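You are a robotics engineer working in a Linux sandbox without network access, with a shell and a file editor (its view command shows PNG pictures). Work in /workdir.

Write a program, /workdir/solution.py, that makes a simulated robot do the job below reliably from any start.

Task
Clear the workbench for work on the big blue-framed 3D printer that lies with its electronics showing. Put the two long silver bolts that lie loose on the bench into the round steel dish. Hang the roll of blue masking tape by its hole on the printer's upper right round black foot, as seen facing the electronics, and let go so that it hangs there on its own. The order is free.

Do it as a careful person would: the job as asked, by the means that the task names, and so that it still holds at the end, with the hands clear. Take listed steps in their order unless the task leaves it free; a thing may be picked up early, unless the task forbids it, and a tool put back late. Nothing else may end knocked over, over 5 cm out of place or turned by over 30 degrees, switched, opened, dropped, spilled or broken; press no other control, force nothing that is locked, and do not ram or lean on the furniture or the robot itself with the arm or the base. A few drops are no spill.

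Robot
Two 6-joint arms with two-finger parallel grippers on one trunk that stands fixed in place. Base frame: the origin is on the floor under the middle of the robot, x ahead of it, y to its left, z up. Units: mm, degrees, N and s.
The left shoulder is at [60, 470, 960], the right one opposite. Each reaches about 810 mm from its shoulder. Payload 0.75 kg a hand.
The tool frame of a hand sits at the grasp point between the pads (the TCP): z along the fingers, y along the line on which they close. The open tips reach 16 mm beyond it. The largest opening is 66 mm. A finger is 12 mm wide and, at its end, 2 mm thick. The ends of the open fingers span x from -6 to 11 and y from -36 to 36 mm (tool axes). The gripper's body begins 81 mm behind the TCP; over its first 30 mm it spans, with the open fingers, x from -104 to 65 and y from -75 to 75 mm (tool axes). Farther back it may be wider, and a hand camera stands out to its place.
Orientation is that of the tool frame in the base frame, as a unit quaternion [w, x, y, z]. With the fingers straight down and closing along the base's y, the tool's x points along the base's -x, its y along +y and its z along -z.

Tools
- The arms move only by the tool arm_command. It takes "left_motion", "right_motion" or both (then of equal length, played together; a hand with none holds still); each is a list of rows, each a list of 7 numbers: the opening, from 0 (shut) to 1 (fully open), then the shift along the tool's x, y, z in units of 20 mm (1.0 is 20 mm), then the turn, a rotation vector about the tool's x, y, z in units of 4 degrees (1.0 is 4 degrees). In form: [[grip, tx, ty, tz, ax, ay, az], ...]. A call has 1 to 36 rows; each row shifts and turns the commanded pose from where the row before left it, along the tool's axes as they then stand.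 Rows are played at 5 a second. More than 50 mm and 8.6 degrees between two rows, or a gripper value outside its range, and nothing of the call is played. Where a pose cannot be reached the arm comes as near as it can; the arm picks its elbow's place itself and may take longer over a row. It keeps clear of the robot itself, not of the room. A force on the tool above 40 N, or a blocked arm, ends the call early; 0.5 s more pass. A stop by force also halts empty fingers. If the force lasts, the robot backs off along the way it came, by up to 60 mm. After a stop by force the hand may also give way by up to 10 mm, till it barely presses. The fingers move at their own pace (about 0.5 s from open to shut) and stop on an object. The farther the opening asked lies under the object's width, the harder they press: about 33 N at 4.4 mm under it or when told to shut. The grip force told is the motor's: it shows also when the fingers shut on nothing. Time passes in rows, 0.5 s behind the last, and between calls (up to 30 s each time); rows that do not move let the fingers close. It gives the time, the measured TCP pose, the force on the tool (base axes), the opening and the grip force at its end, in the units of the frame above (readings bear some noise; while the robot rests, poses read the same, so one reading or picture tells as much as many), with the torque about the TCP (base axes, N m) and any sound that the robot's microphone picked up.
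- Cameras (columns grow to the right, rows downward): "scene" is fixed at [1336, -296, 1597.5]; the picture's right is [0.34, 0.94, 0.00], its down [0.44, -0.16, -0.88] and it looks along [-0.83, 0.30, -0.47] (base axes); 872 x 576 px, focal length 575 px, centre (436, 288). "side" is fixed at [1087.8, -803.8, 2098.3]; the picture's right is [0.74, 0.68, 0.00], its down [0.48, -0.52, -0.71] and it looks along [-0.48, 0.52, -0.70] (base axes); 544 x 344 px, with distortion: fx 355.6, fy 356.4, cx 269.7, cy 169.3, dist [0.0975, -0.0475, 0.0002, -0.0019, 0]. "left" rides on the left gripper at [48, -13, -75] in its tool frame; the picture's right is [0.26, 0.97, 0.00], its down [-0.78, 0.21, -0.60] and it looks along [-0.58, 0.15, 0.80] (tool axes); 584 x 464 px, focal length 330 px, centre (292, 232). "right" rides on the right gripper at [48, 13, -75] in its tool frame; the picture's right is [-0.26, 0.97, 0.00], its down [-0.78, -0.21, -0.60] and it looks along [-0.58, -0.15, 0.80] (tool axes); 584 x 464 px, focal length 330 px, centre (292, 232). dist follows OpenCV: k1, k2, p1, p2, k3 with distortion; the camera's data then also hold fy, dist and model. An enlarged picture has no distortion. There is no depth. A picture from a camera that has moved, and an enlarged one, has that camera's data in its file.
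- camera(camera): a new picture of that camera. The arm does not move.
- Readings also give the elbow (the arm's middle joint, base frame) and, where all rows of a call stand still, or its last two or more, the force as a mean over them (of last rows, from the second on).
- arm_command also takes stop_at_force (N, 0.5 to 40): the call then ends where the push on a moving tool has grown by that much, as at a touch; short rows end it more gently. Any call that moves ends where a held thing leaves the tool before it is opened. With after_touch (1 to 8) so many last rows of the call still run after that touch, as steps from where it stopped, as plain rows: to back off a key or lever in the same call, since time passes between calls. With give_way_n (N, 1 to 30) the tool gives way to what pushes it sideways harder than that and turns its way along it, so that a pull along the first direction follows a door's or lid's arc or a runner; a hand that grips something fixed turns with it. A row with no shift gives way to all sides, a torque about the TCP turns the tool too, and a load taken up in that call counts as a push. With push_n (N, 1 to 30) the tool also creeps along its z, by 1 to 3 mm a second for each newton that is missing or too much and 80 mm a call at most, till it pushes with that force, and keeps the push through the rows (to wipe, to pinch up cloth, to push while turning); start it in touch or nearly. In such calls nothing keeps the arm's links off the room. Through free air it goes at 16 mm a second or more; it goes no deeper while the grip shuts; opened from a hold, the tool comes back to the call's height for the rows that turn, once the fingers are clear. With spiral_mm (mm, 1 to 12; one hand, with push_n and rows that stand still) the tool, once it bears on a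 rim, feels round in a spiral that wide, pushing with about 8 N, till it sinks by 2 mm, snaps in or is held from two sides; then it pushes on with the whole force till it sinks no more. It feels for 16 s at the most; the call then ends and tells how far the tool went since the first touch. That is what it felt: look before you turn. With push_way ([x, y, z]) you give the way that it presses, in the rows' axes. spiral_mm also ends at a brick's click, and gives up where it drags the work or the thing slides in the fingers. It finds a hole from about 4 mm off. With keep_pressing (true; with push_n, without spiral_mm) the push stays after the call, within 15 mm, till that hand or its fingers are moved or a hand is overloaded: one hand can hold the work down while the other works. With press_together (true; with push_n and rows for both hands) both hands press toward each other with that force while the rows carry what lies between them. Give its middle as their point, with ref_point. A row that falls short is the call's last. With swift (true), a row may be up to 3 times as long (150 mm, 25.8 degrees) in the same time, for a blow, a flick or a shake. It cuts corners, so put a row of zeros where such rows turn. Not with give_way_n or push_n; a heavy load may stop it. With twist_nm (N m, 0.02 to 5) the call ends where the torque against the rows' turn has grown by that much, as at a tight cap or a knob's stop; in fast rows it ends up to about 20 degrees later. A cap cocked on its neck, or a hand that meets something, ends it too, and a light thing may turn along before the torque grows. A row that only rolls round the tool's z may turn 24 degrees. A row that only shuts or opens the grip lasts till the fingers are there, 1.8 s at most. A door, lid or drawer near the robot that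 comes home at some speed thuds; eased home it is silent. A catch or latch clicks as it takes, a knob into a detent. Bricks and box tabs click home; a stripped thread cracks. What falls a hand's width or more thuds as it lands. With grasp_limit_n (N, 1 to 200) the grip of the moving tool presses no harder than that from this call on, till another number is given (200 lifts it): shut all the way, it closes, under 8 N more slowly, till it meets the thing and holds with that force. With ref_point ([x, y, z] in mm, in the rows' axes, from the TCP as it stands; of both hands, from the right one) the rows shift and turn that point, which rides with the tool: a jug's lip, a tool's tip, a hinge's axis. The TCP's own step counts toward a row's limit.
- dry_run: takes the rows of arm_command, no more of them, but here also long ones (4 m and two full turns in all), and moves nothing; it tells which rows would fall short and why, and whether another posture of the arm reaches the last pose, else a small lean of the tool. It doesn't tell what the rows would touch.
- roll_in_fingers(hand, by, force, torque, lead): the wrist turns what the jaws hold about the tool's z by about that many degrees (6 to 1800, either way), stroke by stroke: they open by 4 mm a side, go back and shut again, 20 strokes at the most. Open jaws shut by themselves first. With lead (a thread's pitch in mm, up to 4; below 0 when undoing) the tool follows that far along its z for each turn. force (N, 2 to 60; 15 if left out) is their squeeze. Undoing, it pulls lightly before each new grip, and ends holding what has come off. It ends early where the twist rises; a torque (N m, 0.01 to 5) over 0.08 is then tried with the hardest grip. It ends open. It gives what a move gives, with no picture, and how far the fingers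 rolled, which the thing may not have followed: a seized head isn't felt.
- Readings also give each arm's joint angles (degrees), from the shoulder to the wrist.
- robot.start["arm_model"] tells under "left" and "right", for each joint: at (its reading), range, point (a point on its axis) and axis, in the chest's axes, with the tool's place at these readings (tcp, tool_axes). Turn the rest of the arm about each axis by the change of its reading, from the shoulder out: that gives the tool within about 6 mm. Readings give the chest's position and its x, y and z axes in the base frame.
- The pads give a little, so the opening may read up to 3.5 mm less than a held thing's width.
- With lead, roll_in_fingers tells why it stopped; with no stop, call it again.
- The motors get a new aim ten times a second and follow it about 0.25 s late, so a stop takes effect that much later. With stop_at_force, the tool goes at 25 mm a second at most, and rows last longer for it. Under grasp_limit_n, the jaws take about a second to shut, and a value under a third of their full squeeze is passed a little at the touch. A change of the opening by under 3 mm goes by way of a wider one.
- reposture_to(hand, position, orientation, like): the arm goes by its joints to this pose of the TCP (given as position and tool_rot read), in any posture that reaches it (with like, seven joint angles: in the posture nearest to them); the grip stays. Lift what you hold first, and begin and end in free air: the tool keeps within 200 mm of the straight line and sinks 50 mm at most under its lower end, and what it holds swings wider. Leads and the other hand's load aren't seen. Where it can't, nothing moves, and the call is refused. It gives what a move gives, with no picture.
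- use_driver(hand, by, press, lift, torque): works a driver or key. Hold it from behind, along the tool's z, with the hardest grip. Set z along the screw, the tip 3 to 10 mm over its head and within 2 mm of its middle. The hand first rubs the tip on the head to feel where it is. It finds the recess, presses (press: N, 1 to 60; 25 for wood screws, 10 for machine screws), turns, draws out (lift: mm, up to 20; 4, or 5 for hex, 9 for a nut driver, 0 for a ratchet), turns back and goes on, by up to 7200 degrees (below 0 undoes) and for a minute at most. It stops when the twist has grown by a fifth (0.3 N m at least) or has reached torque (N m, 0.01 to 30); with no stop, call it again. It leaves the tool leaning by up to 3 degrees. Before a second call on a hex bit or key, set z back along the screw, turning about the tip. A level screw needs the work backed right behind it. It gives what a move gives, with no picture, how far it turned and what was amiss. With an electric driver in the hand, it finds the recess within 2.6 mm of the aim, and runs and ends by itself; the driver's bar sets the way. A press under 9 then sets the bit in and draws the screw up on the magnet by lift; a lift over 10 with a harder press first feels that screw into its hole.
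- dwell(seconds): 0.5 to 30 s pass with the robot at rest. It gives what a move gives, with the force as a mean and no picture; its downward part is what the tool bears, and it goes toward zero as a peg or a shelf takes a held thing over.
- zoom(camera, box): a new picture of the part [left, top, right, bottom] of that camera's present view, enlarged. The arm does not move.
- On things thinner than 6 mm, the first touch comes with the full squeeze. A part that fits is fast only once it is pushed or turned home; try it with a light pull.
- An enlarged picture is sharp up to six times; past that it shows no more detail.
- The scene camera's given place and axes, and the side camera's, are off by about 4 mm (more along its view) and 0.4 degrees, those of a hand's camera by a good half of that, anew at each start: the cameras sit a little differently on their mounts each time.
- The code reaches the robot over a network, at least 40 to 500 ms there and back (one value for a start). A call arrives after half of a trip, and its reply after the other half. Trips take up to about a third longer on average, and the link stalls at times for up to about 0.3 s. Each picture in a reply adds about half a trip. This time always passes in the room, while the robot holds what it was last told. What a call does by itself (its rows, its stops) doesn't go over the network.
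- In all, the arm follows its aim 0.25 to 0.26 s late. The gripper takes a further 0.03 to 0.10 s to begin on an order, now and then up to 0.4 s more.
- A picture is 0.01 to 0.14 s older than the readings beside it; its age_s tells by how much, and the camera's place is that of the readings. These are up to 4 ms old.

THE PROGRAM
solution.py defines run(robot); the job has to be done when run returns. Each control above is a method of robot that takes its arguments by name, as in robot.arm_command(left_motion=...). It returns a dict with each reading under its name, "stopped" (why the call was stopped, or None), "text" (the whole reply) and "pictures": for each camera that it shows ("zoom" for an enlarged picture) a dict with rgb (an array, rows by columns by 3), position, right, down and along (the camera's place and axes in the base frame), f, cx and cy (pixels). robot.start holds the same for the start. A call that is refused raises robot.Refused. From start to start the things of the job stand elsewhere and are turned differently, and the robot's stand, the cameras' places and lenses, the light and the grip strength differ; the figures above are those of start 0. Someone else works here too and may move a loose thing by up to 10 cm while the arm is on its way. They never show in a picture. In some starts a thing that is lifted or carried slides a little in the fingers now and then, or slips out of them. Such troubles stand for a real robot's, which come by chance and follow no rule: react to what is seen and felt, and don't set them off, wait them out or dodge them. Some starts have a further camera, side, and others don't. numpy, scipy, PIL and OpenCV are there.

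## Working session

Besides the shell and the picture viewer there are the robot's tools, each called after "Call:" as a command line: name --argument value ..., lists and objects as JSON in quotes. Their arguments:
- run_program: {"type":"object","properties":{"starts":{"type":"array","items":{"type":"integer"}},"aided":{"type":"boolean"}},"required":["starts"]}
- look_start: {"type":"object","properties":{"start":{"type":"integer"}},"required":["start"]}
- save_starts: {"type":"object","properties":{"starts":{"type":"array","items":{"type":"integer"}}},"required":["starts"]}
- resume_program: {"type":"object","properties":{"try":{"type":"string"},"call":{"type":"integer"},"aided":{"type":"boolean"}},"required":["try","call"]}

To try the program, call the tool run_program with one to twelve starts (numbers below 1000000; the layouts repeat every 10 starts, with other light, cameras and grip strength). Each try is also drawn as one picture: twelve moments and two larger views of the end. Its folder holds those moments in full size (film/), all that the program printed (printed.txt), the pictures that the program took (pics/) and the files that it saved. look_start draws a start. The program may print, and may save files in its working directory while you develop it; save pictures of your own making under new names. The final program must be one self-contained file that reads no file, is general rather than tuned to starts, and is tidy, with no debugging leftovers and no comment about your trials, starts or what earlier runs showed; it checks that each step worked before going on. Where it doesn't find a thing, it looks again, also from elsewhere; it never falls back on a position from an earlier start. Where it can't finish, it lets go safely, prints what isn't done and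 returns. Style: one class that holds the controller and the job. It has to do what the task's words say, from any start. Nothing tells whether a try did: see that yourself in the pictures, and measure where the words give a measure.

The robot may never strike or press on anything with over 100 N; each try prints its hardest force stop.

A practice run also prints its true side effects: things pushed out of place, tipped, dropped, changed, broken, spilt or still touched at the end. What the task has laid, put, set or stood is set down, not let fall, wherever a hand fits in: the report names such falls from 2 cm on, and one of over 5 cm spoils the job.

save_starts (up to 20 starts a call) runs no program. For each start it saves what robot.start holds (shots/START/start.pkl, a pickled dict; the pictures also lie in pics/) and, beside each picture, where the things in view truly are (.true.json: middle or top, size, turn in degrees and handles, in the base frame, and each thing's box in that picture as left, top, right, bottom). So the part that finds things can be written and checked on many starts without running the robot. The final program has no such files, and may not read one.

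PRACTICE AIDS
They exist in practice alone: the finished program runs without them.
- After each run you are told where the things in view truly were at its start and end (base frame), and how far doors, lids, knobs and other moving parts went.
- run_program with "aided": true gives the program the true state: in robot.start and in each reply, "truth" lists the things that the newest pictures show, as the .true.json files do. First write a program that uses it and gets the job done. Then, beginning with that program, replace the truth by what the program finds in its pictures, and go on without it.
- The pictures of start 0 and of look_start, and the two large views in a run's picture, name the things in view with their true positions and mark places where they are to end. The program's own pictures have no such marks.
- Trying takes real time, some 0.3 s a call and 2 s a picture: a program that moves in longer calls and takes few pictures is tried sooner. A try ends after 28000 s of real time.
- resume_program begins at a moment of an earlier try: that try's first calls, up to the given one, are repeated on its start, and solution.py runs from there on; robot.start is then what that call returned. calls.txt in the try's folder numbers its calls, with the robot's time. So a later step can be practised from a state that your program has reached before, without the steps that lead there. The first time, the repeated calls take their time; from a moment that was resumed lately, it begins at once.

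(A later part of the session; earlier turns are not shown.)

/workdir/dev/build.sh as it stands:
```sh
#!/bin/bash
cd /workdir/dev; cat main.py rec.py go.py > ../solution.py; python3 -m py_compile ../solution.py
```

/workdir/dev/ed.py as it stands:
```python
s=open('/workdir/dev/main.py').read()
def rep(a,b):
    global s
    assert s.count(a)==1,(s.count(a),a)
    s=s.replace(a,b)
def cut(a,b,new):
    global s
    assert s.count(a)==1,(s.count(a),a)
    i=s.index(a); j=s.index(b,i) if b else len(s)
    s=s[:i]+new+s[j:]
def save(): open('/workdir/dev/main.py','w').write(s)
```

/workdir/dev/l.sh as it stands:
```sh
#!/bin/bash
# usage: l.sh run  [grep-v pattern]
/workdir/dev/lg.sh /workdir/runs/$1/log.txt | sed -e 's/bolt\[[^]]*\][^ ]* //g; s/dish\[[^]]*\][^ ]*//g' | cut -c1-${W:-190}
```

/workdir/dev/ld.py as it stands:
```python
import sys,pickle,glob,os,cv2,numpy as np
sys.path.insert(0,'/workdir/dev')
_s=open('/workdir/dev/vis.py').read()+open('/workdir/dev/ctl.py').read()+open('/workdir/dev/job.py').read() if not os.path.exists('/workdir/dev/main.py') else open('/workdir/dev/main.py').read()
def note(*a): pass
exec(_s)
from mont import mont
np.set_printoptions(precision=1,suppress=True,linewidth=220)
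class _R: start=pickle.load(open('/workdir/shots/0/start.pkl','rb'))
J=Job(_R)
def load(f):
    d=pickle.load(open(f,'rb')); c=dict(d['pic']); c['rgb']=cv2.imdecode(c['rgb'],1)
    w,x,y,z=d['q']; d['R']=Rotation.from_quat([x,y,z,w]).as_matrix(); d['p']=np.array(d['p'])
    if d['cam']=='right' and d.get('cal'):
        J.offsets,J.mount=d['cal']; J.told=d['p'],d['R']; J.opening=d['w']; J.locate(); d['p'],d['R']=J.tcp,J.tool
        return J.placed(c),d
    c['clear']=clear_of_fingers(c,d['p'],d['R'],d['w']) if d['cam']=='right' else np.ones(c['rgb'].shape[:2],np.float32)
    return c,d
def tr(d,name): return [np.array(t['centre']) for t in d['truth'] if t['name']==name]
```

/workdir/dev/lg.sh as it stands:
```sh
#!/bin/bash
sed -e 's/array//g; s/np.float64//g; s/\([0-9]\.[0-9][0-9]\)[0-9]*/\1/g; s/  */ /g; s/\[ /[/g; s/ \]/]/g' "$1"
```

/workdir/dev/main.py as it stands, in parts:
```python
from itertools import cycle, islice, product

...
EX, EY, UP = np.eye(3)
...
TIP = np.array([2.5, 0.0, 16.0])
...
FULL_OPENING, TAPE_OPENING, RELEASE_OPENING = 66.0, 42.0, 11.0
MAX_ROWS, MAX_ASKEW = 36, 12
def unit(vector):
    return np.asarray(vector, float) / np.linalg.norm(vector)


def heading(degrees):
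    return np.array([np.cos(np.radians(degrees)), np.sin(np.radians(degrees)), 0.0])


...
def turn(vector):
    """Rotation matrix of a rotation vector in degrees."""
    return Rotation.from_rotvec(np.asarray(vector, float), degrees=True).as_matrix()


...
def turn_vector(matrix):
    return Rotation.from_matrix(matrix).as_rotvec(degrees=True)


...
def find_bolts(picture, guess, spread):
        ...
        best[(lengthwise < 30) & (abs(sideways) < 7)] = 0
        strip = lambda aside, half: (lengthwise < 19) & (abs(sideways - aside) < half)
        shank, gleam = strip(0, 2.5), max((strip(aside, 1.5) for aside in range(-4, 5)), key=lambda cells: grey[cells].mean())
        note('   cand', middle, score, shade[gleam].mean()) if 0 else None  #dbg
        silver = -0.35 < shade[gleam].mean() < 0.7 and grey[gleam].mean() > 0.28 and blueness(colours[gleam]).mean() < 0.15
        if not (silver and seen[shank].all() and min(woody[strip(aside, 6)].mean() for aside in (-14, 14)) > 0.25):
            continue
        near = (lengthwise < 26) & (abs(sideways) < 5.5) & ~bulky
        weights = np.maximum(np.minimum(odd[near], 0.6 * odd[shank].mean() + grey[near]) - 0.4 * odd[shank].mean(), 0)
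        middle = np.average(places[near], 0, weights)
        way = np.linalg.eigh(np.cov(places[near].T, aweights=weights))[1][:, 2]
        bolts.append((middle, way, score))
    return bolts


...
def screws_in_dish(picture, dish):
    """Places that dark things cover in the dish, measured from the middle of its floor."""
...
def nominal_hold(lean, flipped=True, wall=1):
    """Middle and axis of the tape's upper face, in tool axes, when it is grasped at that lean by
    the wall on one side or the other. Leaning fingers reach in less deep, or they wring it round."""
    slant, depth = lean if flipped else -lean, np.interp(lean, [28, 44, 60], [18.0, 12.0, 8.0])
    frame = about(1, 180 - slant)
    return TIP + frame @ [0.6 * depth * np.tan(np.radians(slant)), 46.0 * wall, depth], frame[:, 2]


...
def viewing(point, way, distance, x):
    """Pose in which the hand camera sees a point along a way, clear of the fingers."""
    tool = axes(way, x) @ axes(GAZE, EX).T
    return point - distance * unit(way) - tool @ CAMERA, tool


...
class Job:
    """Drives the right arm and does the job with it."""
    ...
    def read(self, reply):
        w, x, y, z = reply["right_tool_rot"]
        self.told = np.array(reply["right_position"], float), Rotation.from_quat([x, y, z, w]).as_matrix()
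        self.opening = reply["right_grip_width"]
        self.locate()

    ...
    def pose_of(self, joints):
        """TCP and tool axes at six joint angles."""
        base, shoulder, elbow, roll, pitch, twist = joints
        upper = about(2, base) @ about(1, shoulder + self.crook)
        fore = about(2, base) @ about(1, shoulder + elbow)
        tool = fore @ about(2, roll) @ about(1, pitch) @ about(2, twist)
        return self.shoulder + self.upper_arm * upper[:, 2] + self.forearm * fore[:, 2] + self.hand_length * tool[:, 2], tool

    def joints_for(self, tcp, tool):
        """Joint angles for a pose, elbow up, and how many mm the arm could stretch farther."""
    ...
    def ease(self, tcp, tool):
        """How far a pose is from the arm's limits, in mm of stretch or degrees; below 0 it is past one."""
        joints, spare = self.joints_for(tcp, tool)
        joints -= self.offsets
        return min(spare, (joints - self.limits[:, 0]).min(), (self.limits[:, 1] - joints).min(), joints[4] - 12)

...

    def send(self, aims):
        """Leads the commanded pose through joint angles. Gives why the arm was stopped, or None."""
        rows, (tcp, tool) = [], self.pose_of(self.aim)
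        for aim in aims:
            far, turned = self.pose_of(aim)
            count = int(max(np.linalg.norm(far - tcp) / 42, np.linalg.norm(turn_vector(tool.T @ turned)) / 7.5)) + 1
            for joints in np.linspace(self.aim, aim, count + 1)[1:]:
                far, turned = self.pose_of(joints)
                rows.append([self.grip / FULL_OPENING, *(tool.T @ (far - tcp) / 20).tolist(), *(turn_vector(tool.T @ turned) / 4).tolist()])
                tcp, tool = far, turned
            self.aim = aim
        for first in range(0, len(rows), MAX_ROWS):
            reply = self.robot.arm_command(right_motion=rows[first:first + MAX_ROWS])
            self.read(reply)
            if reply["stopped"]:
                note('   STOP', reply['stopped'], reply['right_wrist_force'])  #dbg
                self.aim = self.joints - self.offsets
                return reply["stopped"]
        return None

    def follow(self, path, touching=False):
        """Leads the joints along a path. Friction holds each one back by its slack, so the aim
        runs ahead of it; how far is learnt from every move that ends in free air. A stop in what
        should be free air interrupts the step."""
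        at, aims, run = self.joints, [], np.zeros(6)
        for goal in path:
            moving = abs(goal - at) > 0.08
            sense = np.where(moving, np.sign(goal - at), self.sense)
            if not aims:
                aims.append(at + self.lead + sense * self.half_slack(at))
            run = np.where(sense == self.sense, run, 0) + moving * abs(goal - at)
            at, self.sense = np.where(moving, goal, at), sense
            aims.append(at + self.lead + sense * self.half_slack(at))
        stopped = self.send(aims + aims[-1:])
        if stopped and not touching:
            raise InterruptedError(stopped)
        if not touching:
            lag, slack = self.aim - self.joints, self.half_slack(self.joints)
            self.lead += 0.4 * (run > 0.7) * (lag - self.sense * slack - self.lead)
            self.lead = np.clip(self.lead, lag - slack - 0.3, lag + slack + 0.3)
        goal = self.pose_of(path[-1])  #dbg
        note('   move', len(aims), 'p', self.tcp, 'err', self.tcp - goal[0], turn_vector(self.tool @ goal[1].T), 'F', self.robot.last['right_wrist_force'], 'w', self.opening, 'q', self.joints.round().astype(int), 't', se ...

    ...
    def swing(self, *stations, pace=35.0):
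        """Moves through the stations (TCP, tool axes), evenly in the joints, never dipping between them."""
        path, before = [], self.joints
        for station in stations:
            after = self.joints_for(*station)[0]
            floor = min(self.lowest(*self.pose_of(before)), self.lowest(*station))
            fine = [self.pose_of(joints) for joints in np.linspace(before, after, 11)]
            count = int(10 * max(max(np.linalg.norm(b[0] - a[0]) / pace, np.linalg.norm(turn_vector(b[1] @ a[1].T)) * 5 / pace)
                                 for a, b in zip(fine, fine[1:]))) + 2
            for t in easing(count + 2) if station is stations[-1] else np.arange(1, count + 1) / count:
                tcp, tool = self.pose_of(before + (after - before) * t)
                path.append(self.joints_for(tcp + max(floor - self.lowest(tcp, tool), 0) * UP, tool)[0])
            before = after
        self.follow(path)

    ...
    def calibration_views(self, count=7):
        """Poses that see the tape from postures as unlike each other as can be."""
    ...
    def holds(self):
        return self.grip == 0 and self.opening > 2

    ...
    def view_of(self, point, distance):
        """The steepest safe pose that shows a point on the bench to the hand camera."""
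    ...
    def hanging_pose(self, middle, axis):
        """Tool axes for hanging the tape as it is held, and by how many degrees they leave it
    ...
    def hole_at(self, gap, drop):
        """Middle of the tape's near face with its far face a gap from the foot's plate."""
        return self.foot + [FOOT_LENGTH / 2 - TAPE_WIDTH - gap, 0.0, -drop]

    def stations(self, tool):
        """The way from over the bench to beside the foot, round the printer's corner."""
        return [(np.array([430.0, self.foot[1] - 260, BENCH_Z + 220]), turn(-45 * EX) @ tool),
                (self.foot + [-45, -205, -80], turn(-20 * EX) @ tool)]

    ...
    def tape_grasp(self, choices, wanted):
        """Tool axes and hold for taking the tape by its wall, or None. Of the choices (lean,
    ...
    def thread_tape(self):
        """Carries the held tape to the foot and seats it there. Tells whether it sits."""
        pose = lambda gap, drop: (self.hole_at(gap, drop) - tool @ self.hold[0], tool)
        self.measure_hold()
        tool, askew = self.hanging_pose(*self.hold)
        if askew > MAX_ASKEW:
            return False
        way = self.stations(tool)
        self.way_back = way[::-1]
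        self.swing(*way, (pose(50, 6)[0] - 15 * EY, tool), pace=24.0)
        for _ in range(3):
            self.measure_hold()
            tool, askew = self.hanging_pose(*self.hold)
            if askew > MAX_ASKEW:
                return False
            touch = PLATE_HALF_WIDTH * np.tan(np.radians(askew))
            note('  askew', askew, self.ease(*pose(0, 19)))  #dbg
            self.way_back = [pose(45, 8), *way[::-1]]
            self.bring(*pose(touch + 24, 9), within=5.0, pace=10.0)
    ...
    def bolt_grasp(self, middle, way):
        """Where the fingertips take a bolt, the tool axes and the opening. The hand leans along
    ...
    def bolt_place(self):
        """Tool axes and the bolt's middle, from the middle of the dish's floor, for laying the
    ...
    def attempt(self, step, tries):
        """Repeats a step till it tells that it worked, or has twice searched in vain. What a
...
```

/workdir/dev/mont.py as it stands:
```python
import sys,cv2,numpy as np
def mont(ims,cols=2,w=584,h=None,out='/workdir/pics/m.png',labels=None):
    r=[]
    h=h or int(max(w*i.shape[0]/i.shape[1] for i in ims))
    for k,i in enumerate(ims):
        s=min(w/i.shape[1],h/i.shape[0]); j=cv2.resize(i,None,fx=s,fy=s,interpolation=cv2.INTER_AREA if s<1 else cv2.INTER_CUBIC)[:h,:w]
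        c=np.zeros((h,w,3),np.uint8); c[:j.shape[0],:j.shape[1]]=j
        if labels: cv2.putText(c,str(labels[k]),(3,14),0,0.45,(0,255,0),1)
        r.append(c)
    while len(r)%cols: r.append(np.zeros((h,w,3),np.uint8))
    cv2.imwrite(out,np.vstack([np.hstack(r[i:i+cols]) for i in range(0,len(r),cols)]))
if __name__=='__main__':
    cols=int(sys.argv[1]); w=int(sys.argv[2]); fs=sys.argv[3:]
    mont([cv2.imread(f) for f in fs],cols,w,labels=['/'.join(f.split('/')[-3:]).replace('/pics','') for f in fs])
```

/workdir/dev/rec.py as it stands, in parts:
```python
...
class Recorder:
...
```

```bash
cd /workdir; dev/sm.py 016; for r in 016_start377 016_start344; do echo; W=175 dev/l.sh $r | grep -E "printer|PRINTER|FOOT|fit 7|fit 6"; W=175 dev/l.sh $r | sed -n '/FOOTERR/,/held/p' | grep -v overviews; done
```

```text
== 016_start344
  T[570,-50,857]/0 S0 cal [0.3 0.2 0.3 0.5 0.6] FOOT [287.2 140.7 1281.7] FOOTERR [-27. -19.9 0.7] tape grasp 34.8 32 48 False -1 32 22.43 39.55 w17.3 T[575,21,857]/0 tape grasp -inf 28 none tape grasp 29.1 32 48 True -1 8 14.7 23.22 w20.5 T[493,-56,857]/0 tape grasp 40.0 28 28 True 1 24 29.16 53.34 w18.7 h26 h26 askew 0 20.35 h26 h27 h26 off [2. 0. -1.2] T[287,142,1261]/95 hung [4.3 0.3 -2.4] [-57.1 -0.4 -4.8] 0.54
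== 016_start377
  T[620,0,857]/0 cal [0.1 0.1 0.3 0.3 0.3] FOOT [329.7 193.6 1280.7] FOOTERR [2.6 -5.3 -0.3] tape grasp 26.65 32 60 False -1 32 15.45 38.08 w18.3 T[639,15,857]/0 tape grasp -inf 50 none tape grasp 22.74 32 56 False -1 24 9.94 20.2 w18.0 T[580,-40,857]/0 tape grasp 37.8 50 44 True 1 32 24.15 38.86 w20.4 h45 h35 askew 8 15.38 h35 h34 h36 off [1.1 0.4 -0.3] T[334,190,1261]/95 hung [1.8 -2.6 -3.2] [-57. -3. -5.3] 0.70

 pic 2 scene zoom search_printer  tape[620, 0, 857]/-90/0
 printer scene [395.6 183.6 0.2] 0.82
 fit 6 [0.4 0.1 -0.2 -0.6 0.8 -1.9 -0. -0.1 -0. -1.1 -1. -0.4 615.9 1.6] worst [0.1 0.2 0.3 0.3 0.3]
 fit 7 [0.4 0.1 -0.2 -0.6 0.8 -2. -0. -0.1 -0. -1.2 -1. -0.2 616.1 1.7] worst [0.1 0.1 0.3 0.3 0.3]
 pic 34 right camera search_printer  tape[620, 0, 857]/-90/0
 printer right [413.5 179.3 0.9] 0.55
HANDPRINTER [17.3 -1.6 0.]
 FOOT [329.7 193.6 1280.7]
FOOTERR [2.6 -5.3 -0.3]
FOOTERR [2.6 -5.3 -0.3]
 move 33 p [540.6 -75.5 1027.2] err [3.6 0.9 6.4] [0.5 -0.6 -0.1] F [-20.3, -14.0, -7.9] w 65.9 q [38 34 52 5 63 -4] t 83.0
 pic 43 right camera see_tape  tape[620, 0, 857]/-90/0
 tape (([616.1, 1.8, 871.]), 0.87)
 tape grasp 26.65 32 60 False -1 32 15.45 38.08
 move 13 p [569.4 -10. 944.] err [4.8 -1.7 1.8] [-0.1 -0.5 -0.6] F [4.1, 3.2, 6.1] w 42.1 q [33 45 61 62 37 -78] t 86.8
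 move 7 p [570.7 1.1 901.7] err [2.4 -2.1 -0.4] [0.1 -0.2 -0.5] F [-15.8, -12.0, 4.7] w 42.1 q [34 50 60 67 35 -84] t 89.1
 move 6 p [572.1 10.2 871.8] err [1.2 -1.5 -0.3] [0. -0.2 -0.4] F [-14.0, -11.1, 5.6] w 42.1 q [35 55 58 69 34 -86] t 91.1
 grip 0.0 w 18.3 p [572.3 11.3 872.5]
 spot [20. 22. 0.]
 move 4 p [572.7 11. 880.2] err [0.3 -0.3 -2.3] [-0.4 -0. -0.2] F [1.7, 1.4, -9.5] w 18.3 q [35 54 57 67 34 -84] t 94.1
 move 6 p [593.4 31.6 876.2] err [0.7 -1.4 -4.1] [-0.3 0.2 -0.1] F [-24.4, -16.0, 3.3] w 18.2 q [35 63 40 56 38 -70] t 96.2
 move 4 p [593.5 32.8 872.8] err [2.4 -1.5 2.8] [0.4 0. -0.1] F [-5.2, -4.9, 5.7] w 18.2 q [35 63 40 57 37 -71] t 97.8
 grip 42.0 w 42.0 p [592.7 33.1 869.6]
NOW
 move 6 p [583.6 22.7 925.6] err [2. 0. 5.1] [0.5 -0.4 0.1] F [22.2, 16.3, -5.1] w 42.0 q [35 54 47 56 39 -70] t 101.2
 move 24 p [295.6 -468.5 1164.5] err [-5.3 1.5 6.1] [0.8 -1.6 0.4] F [8.5, 1.2, 5.4] w 42.0 q [0 -21 91 1 109 0] t 106.8
 search find_tape [(([634.7, 19.5, 873.3]), 1.0)]
 tape grasp -inf 50 none
 move 21 p [544.4 -65.8 1008.3] err [-1.7 1.3 -5.5] [-0.5 0.6 0.4] F [-13.2, -11.3, -2.0] w 42.0 q [38 34 57 6 54 -6] t 113.2
 pic 61 right camera see_tape  tape[639, 15, 857]/-101/0
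 tape (([635.1, 17.1, 870.8]), 1.0)
 tape grasp 22.74 32 56 False -1 24 9.94 20.2
 move 10 p [583.6 14.3 935.7] err [0.7 -0.4 -6.3] [-0.5 0.4 -0.2] F [-16.7, -11.5, 3.3] w 42.0 q [37 50 51 42 34 -53] t 116.5
 move 6 p [587.7 25.3 897.9] err [-0.4 -0.2 -4.1] [-0.5 -0. 0.] F [-16.8, -12.7, 3.1] w 42.0 q [37 56 48 45 32 -56] t 118.5
 move 5 p [592.4 33. 869.4] err [0.4 -0.6 -2.6] [-0.4 -0. -0.1] F [-17.3, -12.6, 7.1] w 42.0 q [38 60 44 45 31 -57] t 120.3
 grip 0.0 w 18.0 p [592.2 34.5 870.8]
 spot [-57.5 -48.2 0.]
 move 4 p [590.9 34.9 877.7] err [-1.4 0.4 -3.1] [-0.3 0.5 0.4] F [5.5, 3.6, -9.2] w 18.2 q [38 60 43 44 33 -55] t 123.5
 move 12 p [535. -15. 881.] err [1.5 -1.7 3.2] [0.2 -0.2 -0.7] F [16.6, 12.2, -9.5] w 18.2 q [37 42 78 73 23 -87] t 126.8
 move 4 p [537. -16.7 870.9] err [2.3 -2.3 0.8] [-0. -0.1 -0.4] F [-1.7, -2.3, 5.5] w 18.2 q [37 43 78 75 22 -90] t 128.4
 grip 42.0 w 42.1 p [537.5 -17.2 870.5]
 move 6 p [527.2 -28. 924.8] err [0.8 -0.3 3.7] [-0. -0.5 0.1] F [12.8, 11.4, -7.9] w 42.1 q [37 35 81 65 24 -80] t 131.6
 move 26 p [296.1 -466.5 1163.4] err [-4.8 3.5 5.] [1. -1.7 1.] F [4.6, 1.1, 1.0] w 42.1 q [0 -21 91 1 108 0] t 137.7
 search find_tape [(([575.5, -35.9, 873.2]), 1.0)]
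 tape grasp 37.8 50 44 True 1 32 24.15 38.86
 move 24 p [522.4 -54.3 961.7] err [1.3 0.2 -4.3] [-0.3 -0. 0.3] F [-2.0, -2.6, 2.9] w 42.1 q [34 34 70 37 46 123] t 144.7
 pic 79 right camera see_tape  tape[580, -40, 857]/-110/0
 tape (([575.7, -38.2, 870.4]), 0.66)
 move 9 p [525.7 -39.3 894.2] err [-1.5 -0.4 -5.6] [-0.4 0.5 0.3] F [-1.5, -3.1, 5.3] w 42.1 q [35 41 71 41 39 117] t 147.5
 move 3 p [525.4 -38.9 898.7] err [-1.8 0. -1.1] [-0.1 0.5 -0.2] F [14.7, 10.0, -4.7] w 42.1 q [35 40 71 41 39 118] t 149.0
 pic 82 right camera see_tape  tape[580, -40, 857]/-110/0
 tape (([575.6, -38.3, 870.8]), 0.57)
 move 6 p [529.9 -30.4 864.3] err [-0.1 -0.6 -3.4] [-0.3 0.5 -0.1] F [-13.0, -9.8, 3.6] w 42.1 q [36 45 69 43 37 115] t 151.2
 pic 84 right camera see_tape  tape[580, -40, 857]/-110/0
 tape (([575.9, -38. , 870.5]), 0.33)
 grip 0.0 w 20.4 p [530.4 -29.1 865.4]
 spot [0. 0. 0.]
 move 14 p [521.9 -53.9 947.8] err [-0.7 -0.5 -2.7] [-0.3 0.3 0.2] F [18.0, 13.0, -4.6] w 20.3 q [34 35 71 37 44 122] t 156.6
 pic 87 right camera measure_hold  tape[568, -70, 939]/-120/0
 held [45.3 -0.1 15.4 5.9 44.] 0.93

 pic 2 scene zoom search_printer  tape[570, -50, 857]/-90/0
 printer scene [390.5 154.4 -0.2] 0.66
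 fit 6 [0.8 0.2 -0.1 -1.5 -1.2 0.8 -0. -0.3 -0. -2.7 -0.2 1.6 571.9 -49.] worst [0.3 0.2 0.3 0.5 0.6]
 fit 7 [0.8 0.2 -0.1 -1.5 -1.2 0.9 0. -0.3 -0. -2.7 0. 1.6 571.8 -49.] worst [0.3 0.2 0.3 0.5 0.6]
 pic 40 right camera search_printer  tape[570, -50, 857]/-90/0
 printer right [363.1 127.8 0.8] 0.5
HANDPRINTER [-20.1 -14.8 0.]
 FOOT [287.2 140.7 1281.7]
FOOTERR [-27. -19.9 0.7]
FOOTERR [-27. -19.9 0.7]
 move 35 p [514.5 -108.2 1042.6] err [1.3 0.1 4.8] [-0. -0.2 -0.2] F [-23.3, -15.4, -11.4] w 65.7 q [37 33 48 4 78 -3] t 93.5
 pic 50 right camera see_tape  tape[570, -50, 857]/-90/0
 tape (([572.8, -48.6, 870.4]), 0.9)
 tape grasp 34.8 32 48 False -1 32 22.43 39.55
 move 14 p [525.6 -58.9 944.7] err [4.1 -2.3 3.1] [-0.3 -0.3 -0.7] F [4.8, 3.0, 5.2] w 42.1 q [33 33 76 46 39 -66] t 97.5
 move 7 p [526.3 -46.7 902.2] err [0.9 -1.4 0.6] [-0.1 -0.3 -0.5] F [-14.6, -10.8, 2.5] w 42.1 q [34 38 77 51 35 -72] t 99.8
 move 6 p [529.3 -37.5 869.8] err [1. -0.8 -1.8] [0. -0.2 -0.4] F [-13.3, -11.2, 3.8] w 42.1 q [35 42 75 54 33 -76] t 101.9
 grip 0.0 w 17.3 p [530.6 -36.5 870.6]
 spot [5. 75. 0.]
 move 4 p [530.5 -36.8 879.5] err [-0.2 -0.3 -1.1] [-0.2 0.3 -0.2] F [-2.3, -1.1, -9.5] w 17.3 q [35 42 74 52 33 -73] t 105.0
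 move 12 p [533.7 36.3 874.] err [-1.8 -1.8 -5.5] [-0.5 0.5 0.3] F [-21.4, -17.8, 0.4] w 17.3 q [41 53 54 38 37 -54] t 108.3
 move 3 p [534.5 37.5 870.9] err [1.1 -1.1 1.1] [0.2 -0.1 0.1] F [-19.0, -16.4, 3.9] w 17.3 q [41 53 53 39 37 -54] t 109.8
 grip 42.0 w 42.3 p [534.2 37.7 871.3]
NOW
 move 6 p [524.3 27.4 926.6] err [0.5 0.9 4.4] [0.6 -0.6 0.4] F [20.1, 17.8, -3.4] w 42.3 q [41 46 57 37 40 -52] t 113.8
 move 23 p [295.9 -467.4 1165.2] err [-4.9 2.3 7.3] [0.8 -1.7 0.4] F [9.4, 0.3, 6.8] w 42.3 q [0 -21 91 1 109 0] t 120.3
 search find_tape [(([584. , 34.2, 877.2]), 1.0)]
 tape grasp -inf 28 none
 move 21 p [509.8 -47.8 1022.8] err [-0.2 1. -5.1] [-0.7 0.4 0.3] F [-15.5, -13.8, -4.2] w 42.3 q [42 34 52 5 64 -4] t 127.3
 pic 68 right camera see_tape  tape[575, 21, 857]/-95/0
 tape (([576.8, 21.8, 871.1]), 0.86)
 tape grasp 29.1 32 48 True -1 8 14.7 23.22
 move 30 p [596.1 -29.1 930.1] err [0.2 -1. -7.7] [-0.7 0.5 -0.2] F [-6.9, -4.3, 2.4] w 42.3 q [36 46 55 20 34 153] t 137.8
 move 6 p [602.8 -18.6 894.7] err [-0.5 0.1 -3.2] [-0.4 0.7 -0.4] F [-21.4, -15.2, 2.1] w 42.3 q [37 51 52 21 32 152] t 139.9
 move 6 p [609.9 -11.1 866.1] err [1. 0.5 -1.7] [-0.2 -0. 0.] F [-15.5, -11.6, 3.6] w 42.3 q [37 56 49 22 30 150] t 141.9
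 grip 0.0 w 20.5 p [610. -9.2 867.3]
 spot [-80.4 -67.5 0.]
 move 4 p [608.9 -9.2 872.6] err [-1. 0.1 -4.7] [-0.2 0.1 0.4] F [-1.9, -2.1, -9.6] w 20.5 q [37 56 49 22 30 150] t 145.2
 move 16 p [530.7 -80.6 875.4] err [2.2 -3.9 2.8] [-0. -0.6 -0.6] F [16.9, 10.3, -8.0] w 20.5 q [36 34 90 54 14 116] t 149.3
 move 4 p [529.8 -81.9 869.4] err [1.1 -2.8 2.9] [-0. -0.2 -0.6] F [4.0, 0.2, 4.3] w 20.5 q [36 34 91 57 13 113] t 151.0
 grip 42.0 w 42.3 p [529.7 -82.7 868.5]
 move 6 p [518.4 -94.2 924.8] err [0.7 -1.8 4.9] [0.2 -0.2 -0.3] F [16.1, 9.8, -3.4] w 42.3 q [36 26 94 39 16 131] t 155.4
 move 27 p [297.2 -464.1 1160.2] err [-3.6 5.6 2.3] [1.3 -1.5 1.] F [1.6, 0.1, -6.9] w 42.3 q [0 -21 92 1 108 0] t 164.2
 search find_tape [(([501.7, -43.1, 876.6]), 1.0)]
 tape grasp 40.0 28 28 True 1 24 29.16 53.34
 move 23 p [445.9 -55.2 962.7] err [-0.9 0.8 -3.8] [-0.6 0.2 0.4] F [-10.3, -10.9, -1.1] w 42.3 q [43 27 75 14 54 149] t 172.8
 pic 88 right camera see_tape  tape[493, -56, 857]/-88/0
 tape (([495.1, -54.3, 871.3]), 0.71)
 move 10 p [448.3 -49.3 894.] err [0.9 0.4 -3.] [-0.3 -0.1 0.4] F [1.9, 1.5, 6.4] w 42.3 q [43 32 80 16 43 146] t 176.0
 pic 90 right camera see_tape  tape[493, -56, 857]/-88/0
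 tape (([494.8, -54.2, 870.9]), 0.42)
 move 6 p [451.7 -42.9 863.] err [1.1 -2.3 -2.] [-0.2 -0.2 0.2] F [-6.9, -7.5, 3.3] w 42.3 q [44 35 80 17 40 144] t 178.4
 pic 92 right camera see_tape  tape[493, -56, 857]/-88/0
 tape (([494.8, -54.2, 871.]), 0.31)
 grip 0.0 w 18.7 p [451.9 -42.2 863.2]
 spot [0. 0. 0.]
 move 14 p [442.7 -67.8 945.4] err [0.3 -1.9 -2.7] [-0.5 0.1 0.1] F [1.6, 2.5, -7.8] w 18.6 q [42 25 81 15 49 147] t 184.0
 pic 95 right camera measure_hold  tape[484, -84, 940]/-91/1
 held [26.7 -0.3 21.2 2. 45.7] 0.99
```

```bash
cd /workdir; cat > /tmp/e6.py <<'EOF'
exec(open('/workdir/dev/ed.py').read())
cut("    def send(self, aims):", "    def follow(", '''    def send(self, aims):
        """Leads the commanded pose through joint angles. Gives why the arm was stopped, or None."""
        steps = [self.aim]
        for aim in aims:
            (tcp, tool), (far, turned) = self.pose_of(steps[-1]), self.pose_of(aim)
            count = int(max(np.linalg.norm(far - tcp) / 42, np.linalg.norm(turn_vector(tool.T @ turned)) / 7.5)) + 1
            steps += list(np.linspace(steps[-1], aim, count + 1)[1:])
        for first in range(0, len(steps) - 1, MAX_ROWS):
            part = steps[first:first + MAX_ROWS + 1]
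            rows = [[self.grip / FULL_OPENING, *(tool.T @ (far - tcp) / 20).tolist(), *(turn_vector(tool.T @ turned) / 4).tolist()]
                    for (tcp, tool), (far, turned) in pairwise(map(self.pose_of, part))]
            reply = self.robot.arm_command(right_motion=rows)
            self.read(reply)
            self.aim = self.joints - self.offsets if reply["stopped"] else part[-1]
            if reply["stopped"]:
                note('   STOP', reply['stopped'], reply['right_wrist_force'])  #dbg
                return reply["stopped"]
        return None

''')
rep("from itertools import cycle, islice, product", "from itertools import cycle, islice, pairwise, product")
rep("for a, b in zip(fine, fine[1:])", "for a, b in pairwise(fine)")
rep("- 0.4 * odd[shank].mean(), 0)", "- 0.4 * odd[shank].mean(), 1e-6)")
rep("""                self.way_back = way[::-1]
                return self.holds()
""", """                self.way_back = way[::-1]
                return True
""")
rep('''"""Carries the held tape to the foot and seats it there. Tells whether it sits."""''',
    '''"""Carries the held tape to the foot and seats it there. Tells whether to let go."""''')
save()
EOF
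python3 /tmp/e6.py; cd dev; cat > t34.py <<'EOF'
from ld import *
import ld
from multiprocessing import Pool
def one(a):
    dx,dy=a; o=np.array([dx,dy,0.]); J.foot=o+[288,91,1281]; J.dish=o+[610,-280,887]; J.tape=o+[570,-100,870]; J.grip=66.; J.laid=[]; J.screws=SC
    out=[a,'cal',len(J.calibration_views())]
    tool=J.hanging_pose(*nominal_hold(35))[0]; out+=['st',[int(J.ease(*p)) for p in J.stations(tool)]]
    E=[]
    for azimuth, rise, distance in ((22, -4, 180), (8, 20, 180), (24, 14, 200), (14, 6, 220)):
        way = heading(azimuth) + np.tan(np.radians(rise)) * UP
        poses = [viewing(J.foot, way, distance, turn(roll * EX) @ EY) for roll in range(-60, 1, 10)]
        E.append(int(J.ease(*max(poses, key=lambda p: min(J.ease(*p), 25) - 99 * (J.joints_for(*p)[0][5] < 0)))))
    out+=['foot',E]
    g=J.tape_grasp(product(range(24,45,4),[True],[1]),24+J.hanging_pose(*nominal_hold(20))[1])
    hold=g[1] if g else nominal_hold(44)
    tool,ask=J.hanging_pose(*hold); P=lambda gap,drop:(J.hole_at(gap,drop)-tool@hold[0],tool)
    out+=['lean' if g else 'FETCH',round(np.degrees(np.arctan2(hold[1][0],-hold[1][2]))),'askew',ask,'ease',[int(J.ease(*p)) for p in (*J.stations(tool),P(50,6),P(0,19))],'q',J.joints_for(*P(0,19))[0].round().astype(int)]
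    out+=['view',J.view_of(J.dish,270.) is not None]
    for k in range(2):
        m=o+[450,-330,848.4]; J.bolts=[]; tip,T,op=J.bolt_grasp(m,heading(30+70*k)); J.hold=TIP+T.T@[0,0,1.4],T.T@UP
        try:
            tool,m=J.bolt_place(); J.laid.append((m,unit(np.cross(tool[:,1],UP)))); out.append('ok')
        except Exception as e: out.append('NONE')
    return out
c,d=load(glob.glob('/workdir/runs/010_start11/061*.pkl')[0]); SC=screws_in_dish(c,np.array([616.3,-235.5,887])); J.offsets=np.zeros(6)
if __name__=='__main__':
    for r in Pool(2).map(one,[(dx,dy) for dx in (-100,-50,0,50,100) for dy in (-100,-50,0,50,100,150)]): print(*r)
EOF
python3 t34.py
```

```text
(-100, -100) cal 7 st [10, 36] foot [41, 31, 43, 30] lean 24 askew 0 ease [19, 27, 21, 19] q [100   2  88 -80  79 155] view True ok ok
(-100, -50) cal 7 st [16, 36] foot [43, 34, 47, 33] lean 24 askew 0 ease [23, 30, 20, 17] q [ 99  12  76 -81  77 157] view True ok ok
(-100, 0) cal 7 st [22, 36] foot [26, 37, 50, 28] lean 24 askew 0 ease [29, 31, 26, 23] q [ 98  23  60 -80  77 151] view True ok ok
(-100, 50) cal 7 st [27, 37] foot [30, 26, 49, 26] lean 32 askew 0 ease [28, 36, 14, 28] q [ 96  30  46 -73  70 143] view True ok ok
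(-100, 100) cal 7 st [13, 21] foot [12, 7, 28, 7] lean 44 askew 0 ease [18, 28, 11, 22] q [ 93  35  43 -72  53 152] view True ok ok
(-100, 150) cal 7 st [16, 20] foot [-24, -38, 18, -35] lean 44 askew 18 ease [18, 23, 10, 16] q [ 88  39  38 -65  29 151] view True ok ok
(-50, -100) cal 7 st [10, 43] foot [49, 37, 52, 37] lean 24 askew 0 ease [19, 38, 22, 21] q [ 93   1  89 -80  71 154] view True ok ok
(-50, -50) cal 7 st [16, 41] foot [50, 40, 54, 39] lean 24 askew 0 ease [23, 33, 20, 18] q [ 92  11  78 -81  70 156] view True ok ok
(-50, 0) cal 7 st [22, 40] foot [34, 42, 56, 41] lean 24 askew 0 ease [29, 33, 26, 24] q [ 92  22  62 -79  71 151] view True ok ok
(-50, 50) cal 7 st [27, 41] foot [25, 25, 52, 28] lean 28 askew 0 ease [30, 36, 13, 22] q [ 91  33  43 -73  69 142] view True ok ok
(-50, 100) cal 7 st [15, 23] foot [18, 13, 27, 14] lean 44 askew 0 ease [18, 32, 16, 23] q [ 88  34  43 -69  48 150] view True ok ok
(-50, 150) cal 7 st [11, 13] foot [-17, -30, 22, -24] lean 44 askew 16 ease [13, 16, 9, 11] q [ 83  43  34 -66  25 155] view True ok ok
(0, -100) cal 7 st [10, 49] foot [56, 45, 51, 45] lean 24 askew 0 ease [17, 39, 18, 16] q [ 85   1  90 -81  62 158] view True ok ok
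(0, -50) cal 7 st [16, 48] foot [56, 46, 50, 46] lean 24 askew 0 ease [23, 37, 21, 20] q [ 85  11  78 -80  63 155] view True ok ok
(0, 0) cal 7 st [22, 45] foot [38, 47, 49, 47] lean 24 askew 0 ease [29, 36, 27, 25] q [ 86  22  61 -78  65 149] view True ok ok
(0, 50) cal 7 st [27, 45] foot [28, 32, 49, 25] lean 28 askew 0 ease [30, 39, 16, 21] q [ 85  33  42 -71  63 139] view True ok ok
(0, 100) cal 7 st [17, 35] foot [21, 13, 32, 19] lean 44 askew 0 ease [18, 34, 16, 19] q [ 82  36  40 -65  43 146] view True ok ok
(0, 150) cal 7 st [13, 4] foot [-14, -26, 26, -16] lean 44 askew 16 ease [9, 7, 7, 5] q [ 78  48  26 -60  21 152] view True ok ok
(50, -100) cal 7 st [10, 36] foot [48, 48, 41, 53] lean 24 askew 0 ease [17, 44, 19, 18] q [ 77   3  88 -81  55 156] view True ok ok
(50, -50) cal 7 st [16, 38] foot [49, 51, 42, 53] lean 24 askew 0 ease [23, 40, 22, 22] q [ 79  13  76 -79  57 153] view True ok ok
(50, 0) cal 7 st [22, 40] foot [37, 48, 42, 53] lean 28 askew 0 ease [25, 43, 29, 29] q [ 79  21  62 -73  55 146] view True ok ok
(50, 50) cal 7 st [27, 42] foot [26, 34, 42, 29] lean 40 askew 0 ease [26, 38, 34, 33] q [ 77  27  50 -57  46 131] view True ok ok
(50, 100) cal 7 st [9, 21] foot [20, 13, 33, 19] lean 44 askew 0 ease [10, 22, 17, 16] q [ 77  39  38 -70  35 156] view True ok ok
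(50, 150) cal 7 st [11, 1] foot [-15, -26, 25, -13] FETCH 44 askew 16 ease [9, 1, 0, -6] q [ 73  55  12 -38  22 130] view True ok ok
(100, -100) cal 7 st [10, 25] foot [41, 47, 32, 51] lean 28 askew 0 ease [13, 30, 23, 24] q [ 68   4  86 -76  43 151] view True ok ok
(100, -50) cal 7 st [16, 29] foot [43, 50, 33, 52] lean 40 askew 0 ease [16, 26, 27, 20] q [ 66   9  78 -58  33 134] view True ok ok
(100, 0) cal 7 st [22, 32] foot [31, 47, 35, 53] lean 44 askew 0 ease [22, 28, 27, 21] q [ 67  17  64 -48  34 124] view True ok ok
(100, 50) cal 7 st [27, 35] foot [33, 31, 36, 30] lean 44 askew 0 ease [26, 30, 30, 25] q [ 70  30  45 -44  41 118] view True ok ok
(100, 100) cal 7 st [5, 7] foot [17, 10, 30, 19] FETCH 44 askew 4 ease [4, 8, 14, 10] q [ 71  43  33 -65  25 154] view True ok ok
(100, 150) cal 7 st [7, 1] foot [-20, -30, 20, -13] FETCH 44 askew 14 ease [7, 0, -13, -22] q [ 69  56  12 -34  20 127] view True ok ok
```

```bash
cd /workdir; cat > dev/go.py <<'EOF'

def run(robot):
    global MAX_ASKEW
    robot = Recorder(robot); J = robot.job = Job(robot)
    J.attempt(J.prepare, 4)
    J.attempt(J.measure_foot, 4)
    real, n = J.hanging_pose, [0]
    K = 12 if robot.start['pictures']['scene']['f'] > 540 else 16
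    MAX_ASKEW = 20
    def forced(middle, axis):
        tool, askew = real(middle, axis)
        if not J.holds(): return tool, askew
        n[0] += 1
        if n[0] == 2 and K == 12: return tool, 99
        return turn((K - askew) * UP) @ tool, K
    J.hanging_pose = forced
    print(K, J.attempt(J.hang_tape, 4))
    J.attempt(J.park, 3)
    robot.dwell(seconds=20.0)
EOF
dev/build.sh
```

```text
(no output)
```

Call:
run_program --starts '[377,477,400]' --aided true

```text
start 377: the program ran to its end; ended at 231 s after 108 calls; force stops 0; side effects: none; picture: runs/017_start377/film.png
truly, at the start (base frame, mm): 40 mm M5 bolt middle [487.0, -319.0, 849.0], turned 179.0 degrees; bolt dish middle [660.0, -180.0, 866.0], turned -90.0 degrees; 40 mm M5 bolt middle [450.0, -211.0, 849.0], turned 40.0 degrees; masking tape middle [620.0, 0.0, 857.0], turned -90.0 degrees; jumper bag middle [443.0, 783.0, 848.0], turned -90.0 degrees; belt end middle [569.0, 685.0, 909.0], turned to 0.0 degrees (shut 0.0, open 85.0); precision screwdriver middle [521.0, 735.0, 853.0], turned -39.0 degrees; hex driver middle [577.0, 792.0, 856.0], turned 10.0 degrees; 3D printer middle [581.0, 400.0, 1066.0], turned -90.0 degrees; hex driver middle [702.0, 825.0, 855.0], turned -4.0 degrees
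truly, at the end (base frame, mm): 40 mm M5 bolt middle [487.0, -319.0, 849.0], turned 179.0 degrees; bolt dish middle [660.0, -180.0, 866.0], turned -90.0 degrees; 40 mm M5 bolt middle [450.0, -211.0, 849.0], turned 40.0 degrees; masking tape middle [333.0, 192.0, 1261.0], turned -81.0 degrees; jumper bag middle [443.0, 783.0, 848.0], turned -90.0 degrees; belt end middle [569.0, 685.0, 909.0], turned to 0.0 degrees (shut 0.0, open 85.0); precision screwdriver middle [521.0, 735.0, 853.0], turned -39.0 degrees; hex driver middle [577.0, 792.0, 856.0], turned 10.0 degrees; 3D printer middle [581.0, 400.0, 1066.0], turned -90.0 degrees; hex driver middle [702.0, 825.0, 855.0], turned -4.0 degrees
truly, parts that move: belt end turns from 0 (shut) to 85 (open) degrees: 0 at the start, 0 to 0 on the way, 0 at the end; belt end turns from 0 (shut) to 85 (open) degrees: -0 at the start, -0 to -0 on the way, -0 at the end; belt end turns from 0 (shut) to 85 (open) degrees: -0 at the start, -0 to -0 on the way, -0 at the end; tweezers leg turns from 0 (shut) to 4 (open) degrees: -0 at the start, -0 to -0 on the way, -0 at the end; belt end turns from 0 (shut) to 85 (open) degrees: 0 at the start, 0 to 0 on the way, 0 at the end; upper right motor pulley turns from 0 (shut) to 360 (open) degrees: -0 at the start, -0 to -0 on the way, -0 at the end; printer power switch turns from -11 (shut) to 11 (open) degrees: -11 at the start, -11 to -11 on the way, -11 at the end; print head slides from -160 (shut) to 110 (open) mm: 0 at the start, 0 to 0 on the way, 0 at the end
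12 True

start 477: the program ran to its end; ended at 149 s after 66 calls; force stops 0; side effects: none; picture: runs/017_start477/film.png
truly, at the start (base frame, mm): 40 mm M5 bolt middle [487.0, -319.0, 849.0], turned 179.0 degrees; bolt dish middle [660.0, -180.0, 866.0], turned -90.0 degrees; 40 mm M5 bolt middle [450.0, -211.0, 849.0], turned 40.0 degrees; masking tape middle [620.0, 0.0, 857.0], turned -90.0 degrees; rubber foot middle [338.0, 608.0, 1281.0], turned -90.0 degrees; jumper bag middle [443.0, 783.0, 848.0], turned -90.0 degrees; belt end middle [569.0, 685.0, 909.0], turned to 0.0 degrees (shut 0.0, open 85.0); precision screwdriver middle [521.0, 735.0, 853.0], turned -39.0 degrees; hex driver middle [577.0, 792.0, 856.0], turned 10.0 degrees; 3D printer middle [581.0, 400.0, 1066.0], turned -90.0 degrees; hex driver middle [702.0, 825.0, 855.0], turned -4.0 degrees
truly, at the end (base frame, mm): 40 mm M5 bolt middle [487.0, -319.0, 849.0], turned 179.0 degrees; bolt dish middle [660.0, -180.0, 866.0], turned -90.0 degrees; 40 mm M5 bolt middle [450.0, -211.0, 849.0], turned 40.0 degrees; masking tape middle [333.0, 191.0, 1261.0], turned -82.0 degrees; rubber foot middle [338.0, 608.0, 1281.0], turned -90.0 degrees; jumper bag middle [443.0, 783.0, 848.0], turned -90.0 degrees; belt end middle [569.0, 685.0, 909.0], turned to 0.0 degrees (shut 0.0, open 85.0); precision screwdriver middle [521.0, 735.0, 853.0], turned -39.0 degrees; hex driver middle [577.0, 792.0, 856.0], turned 10.0 degrees; 3D printer middle [581.0, 400.0, 1066.0], turned -90.0 degrees; hex driver middle [702.0, 825.0, 855.0], turned -4.0 degrees
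truly, parts that move: belt end turns from 0 (shut) to 85 (open) degrees: 0 at the start, 0 to 0 on the way, 0 at the end; belt end turns from 0 (shut) to 85 (open) degrees: -0 at the start, -0 to -0 on the way, -0 at the end; belt end turns from 0 (shut) to 85 (open) degrees: -0 at the start, -0 to -0 on the way, -0 at the end; belt end turns from 0 (shut) to 85 (open) degrees: 0 at the start, 0 to 0 on the way, 0 at the end; upper right motor pulley turns from 0 (shut) to 360 (open) degrees: -0 at the start, -0 to -0 on the way, 0 at the end; printer power switch turns from -11 (shut) to 11 (open) degrees: -11 at the start, -11 to -11 on the way, -11 at the end; tweezers leg turns from 0 (shut) to 4 (open) degrees: -0 at the start, -0 to -0 on the way, -0 at the end; bit case lid turns from 0 (shut) to 163 (open) degrees: 163 at the start, 163 to 163 on the way, 163 at the end
16 True

start 400: the program ran to its end; ended at 242 s after 104 calls; force stops 0; side effects: none; picture: runs/017_start400/film.png
truly, at the start (base frame, mm): 40 mm M5 bolt middle [569.0, -456.0, 849.0], turned 25.0 degrees; bolt dish middle [610.0, -280.0, 866.0], turned -90.0 degrees; 40 mm M5 bolt middle [384.0, -249.0, 849.0], turned 63.0 degrees; masking tape middle [570.0, -100.0, 857.0], turned -90.0 degrees; rubber foot middle [288.0, 508.0, 1281.0], turned -90.0 degrees; jumper bag middle [393.0, 683.0, 848.0], turned -90.0 degrees; hex driver middle [527.0, 692.0, 856.0], turned 10.0 degrees; precision screwdriver middle [471.0, 635.0, 853.0], turned -39.0 degrees; hex driver middle [652.0, 725.0, 855.0], turned -4.0 degrees; rubber foot middle [288.0, 508.0, 868.0], turned -90.0 degrees; stepper driver middle [334.0, 346.0, 1139.0], turned -90.0 degrees;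 stepper driver middle [334.0, 346.0, 1123.0], turned -90.0 degrees; stepper driver middle [334.0, 346.0, 1108.0], turned -90.0 degrees; stepper driver middle [334.0, 346.0, 1092.0], turned -90.0 degrees; stepper driver middle [334.0, 346.0, 1077.0], turned -90.0 degrees
truly, at the end (base frame, mm): 40 mm M5 bolt middle [569.0, -456.0, 849.0], turned 25.0 degrees; bolt dish middle [610.0, -280.0, 866.0], turned -90.0 degrees; 40 mm M5 bolt middle [384.0, -249.0, 849.0], turned 63.0 degrees; masking tape middle [282.0, 92.0, 1261.0], turned -94.0 degrees; rubber foot middle [288.0, 508.0, 1281.0], turned -90.0 degrees; jumper bag middle [393.0, 683.0, 848.0], turned -90.0 degrees; hex driver middle [527.0, 692.0, 856.0], turned 10.0 degrees; precision screwdriver middle [471.0, 635.0, 853.0], turned -39.0 degrees; hex driver middle [652.0, 725.0, 855.0], turned -4.0 degrees; rubber foot middle [288.0, 508.0, 868.0], turned -90.0 degrees; stepper driver middle [334.0, 346.0, 1139.0], turned -90.0 degrees; stepper driver middle [334.0, 346.0, 1123.0], turned -90.0 degrees; stepper driver middle [334.0, 346.0, 1108.0], turned -90.0 degrees; stepper driver middle [334.0, 346.0, 1092.0], turned -90.0 degrees
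truly, parts that move: belt end turns from 0 (shut) to 85 (open) degrees: 0 at the start, 0 to 0 on the way, -0 at the end; lower left motor pulley turns from 0 (shut) to 360 (open) degrees: -0 at the start, -0 to -0 on the way, -0 at the end; tweezers leg turns from 0 (shut) to 4 (open) degrees: -0 at the start, -0 to -0 on the way, -0 at the end; belt end turns from 0 (shut) to 85 (open) degrees: -0 at the start, -0 to -0 on the way, -0 at the end; belt end turns from 0 (shut) to 85 (open) degrees: -0 at the start, -0 to -0 on the way, -0 at the end; printer power switch turns from -11 (shut) to 11 (open) degrees: -11 at the start, -11 to -11 on the way, -11 at the end; wireless antenna turns from 0 (shut) to 90 (open) degrees: 0 at the start, 0 to 0 on the way, 0 at the end; upper right motor pulley turns from 0 (shut) to 360 (open) degrees: -0 at the start, -0 to -0 on the way, -0 at the end
Interrupted: stopped in row 10 (right hand): the held thing left the tool; the commanded pose is now the measured one
12 True
```

```bash
cd /workdir; dev/sm.py 017; W=175 dev/l.sh 017_start400 | sed -n '/FOOT/,$p' | grep -v overviews | grep -E -B3 -A4 "STOP|askew 99|grip 42" | head -50; python3 - <<'EOF'
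import sys,glob; sys.path.insert(0,'/workdir/dev')
from mont import mont
import cv2
print(sorted(glob.glob('/workdir/runs/017_start400/film/*')))
EOF
```

```text
== 017_start377
  T[620,0,857]/0 cal [0.3 0.2 0.2 0.3 0.3] FOOT [329.6 193.5 1280.7] tape grasp 31.15 50 44 True 1 24 12.95 34.42 T[546,15,857]/0 tape grasp 37.8 50 44 True 1 32 23.0 53.29 w19.1 h44 h43 T[533,8,857]/0 tape grasp 37.8 50 44 True 1 32 23.93 67.06 w19.7 h44 h36 askew 12 17.95 h36 h37 h35 off [2.8 0.2 -0.9] T[333,192,1261]/95 hung [0.4 -2.7 -2.6] [-56.1 -10.5 -5.1] 0.64
== 017_start400
  T[570,-100,857]/0 cal [0.2 0.2 0.3 0.5 0.7] FOOT [292.8 88.5 1282.7] tape grasp 40.0 24 24 True 1 24 23.82 23.29 w18.4 h24 TEXT stopped in row 10 right hand: the held thing left the tool; the commanded pose is now STOP stopped in row 10 right hand: the held thing left the tool; the commanded pose is now T[555,-123,857]/0 tape grasp 36.0 24 36 True 1 32 23.81 39.39 w17.2 h35 T[556,-121,857]/0 tape grasp 36.0 24 36 True 1 32 24.01 40.23 w16.9 h38 h37 askew 12 21.89 h36 h37 h37 off [-1.8 1.3 0.1] T[282,92,1261]/96 hung [-0.8 -2.9 -3.] [-55.6 -12.3 -6.1] 0.66
== 017_start477
  T[620,0,857]/0 cal [0. 0.3 0.3 0.3 0.3] FOOT [330.8 192.4 1279.9] tape grasp 31.32 50 44 True 1 24 13.12 34.78 w19.8 h44 h42 askew 16 3.51 h43 h43 h44 off [1.5 0.8 1.2] T[333,191,1261]/97 hung [1.1 -4.5 -3.6] [-55.4 -12.7 -6.9] 0.61
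 pic 49 right camera measure_hold  tape[560, -122, 941]/-90/0
 held [24.9 -0.1 18.2 -0.3 45.8] 0.99
 TEXT stopped in row 10 (right hand): the held thing left the tool; the commanded pose is now the measured one
 STOP stopped in row 10 (right hand): the held thing left the tool; the commanded pose is now the measured one [-15.1, -10.9, -3.5]
 move 44 p [296.1 -469. 1162.4] err [-4.3 0.9 3.8] [1.4 -1.6 0.1] F [3.7, 1.8, -6.0] w 0.1 q [-1 -21 91 2 108 -1] t 118.2
 search find_tape [(([557.2, -125.3, 867.4]), 1.0), (([557.6, -124.9, 867.]), 1.0), (([557.4, -125.1, 867.2]), 1.0), (([557.5, -125. , 867.1]), 1.0)]
 tape grasp 36.0 24 36 True 1 32 23.81 39.39
 move 24 p [503.1 -135.1 961.5] err [1.4 2.7 2.6] [0.3 -0.5 0.2] F [-10.0, -5.8, 1.3] w 41.8 q [30 23 85 30 46 127] t 126.7
--
 held [35.4 -0.5 18.7 3.5 44.4] 0.94
 move 6 p [515.7 -106.6 920.5] err [-1.3 0.9 -2.5] [-0.1 0.2 0.1] F [-13.4, -9.8, -0.4] w 17.2 q [32 30 80 28 43 129] t 142.0
 move 12 p [518.1 -105.6 865.8] err [1.1 1.8 4.9] [0.2 -0.2 -0.4] F [2.4, 1.2, 8.0] w 17.2 q [32 35 83 34 35 122] t 145.4
 grip 42.0 w 42.3 p [518.3 -105.4 866.]
 move 6 p [507. -115.8 919.6] err [1.4 -0.3 -0.6] [-0.1 0.3 -0.2] F [12.6, 8.5, -5.8] w 42.3 q [32 28 85 30 41 127] t 150.0
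 move 24 p [296.9 -471. 1159.1] err [-3.5 -1.1 0.5] [0.7 -1.1 0.1] F [11.0, 0.8, 8.4] w 42.3 q [-1 -21 92 1 108 -1] t 157.2
 search find_tape [(([558. , -123.2, 867.4]), 1.0), (([558.3, -122.8, 867.]), 1.0), (([558.1, -123.1, 867.2]), 1.0), (([558.4, -122.8, 867.]), 1.0)]
 tape grasp 36.0 24 36 True 1 32 24.01 40.23
['/workdir/runs/017_start400/film/00_0s.png', '/workdir/runs/017_start400/film/01_10s.png', '/workdir/runs/017_start400/film/02_36s.png', '/workdir/runs/017_start400/film/03_50s.png', '/workdir/runs/017_start400/film/04_64s.png', '/workdir/runs/017_start400/film/05_88s.png', '/workdir/runs/017_start400/film/06_103s.png', '/workdir/runs/017_start400/film/07_135s.png', '/workdir/runs/017_start400/film/08_150s.png', '/workdir/runs/017_start400/film/09_169s.png', '/workdir/runs/017_start400/film/10_210s.png', '/workdir/runs/017_start400/film/11_242s.png']
```

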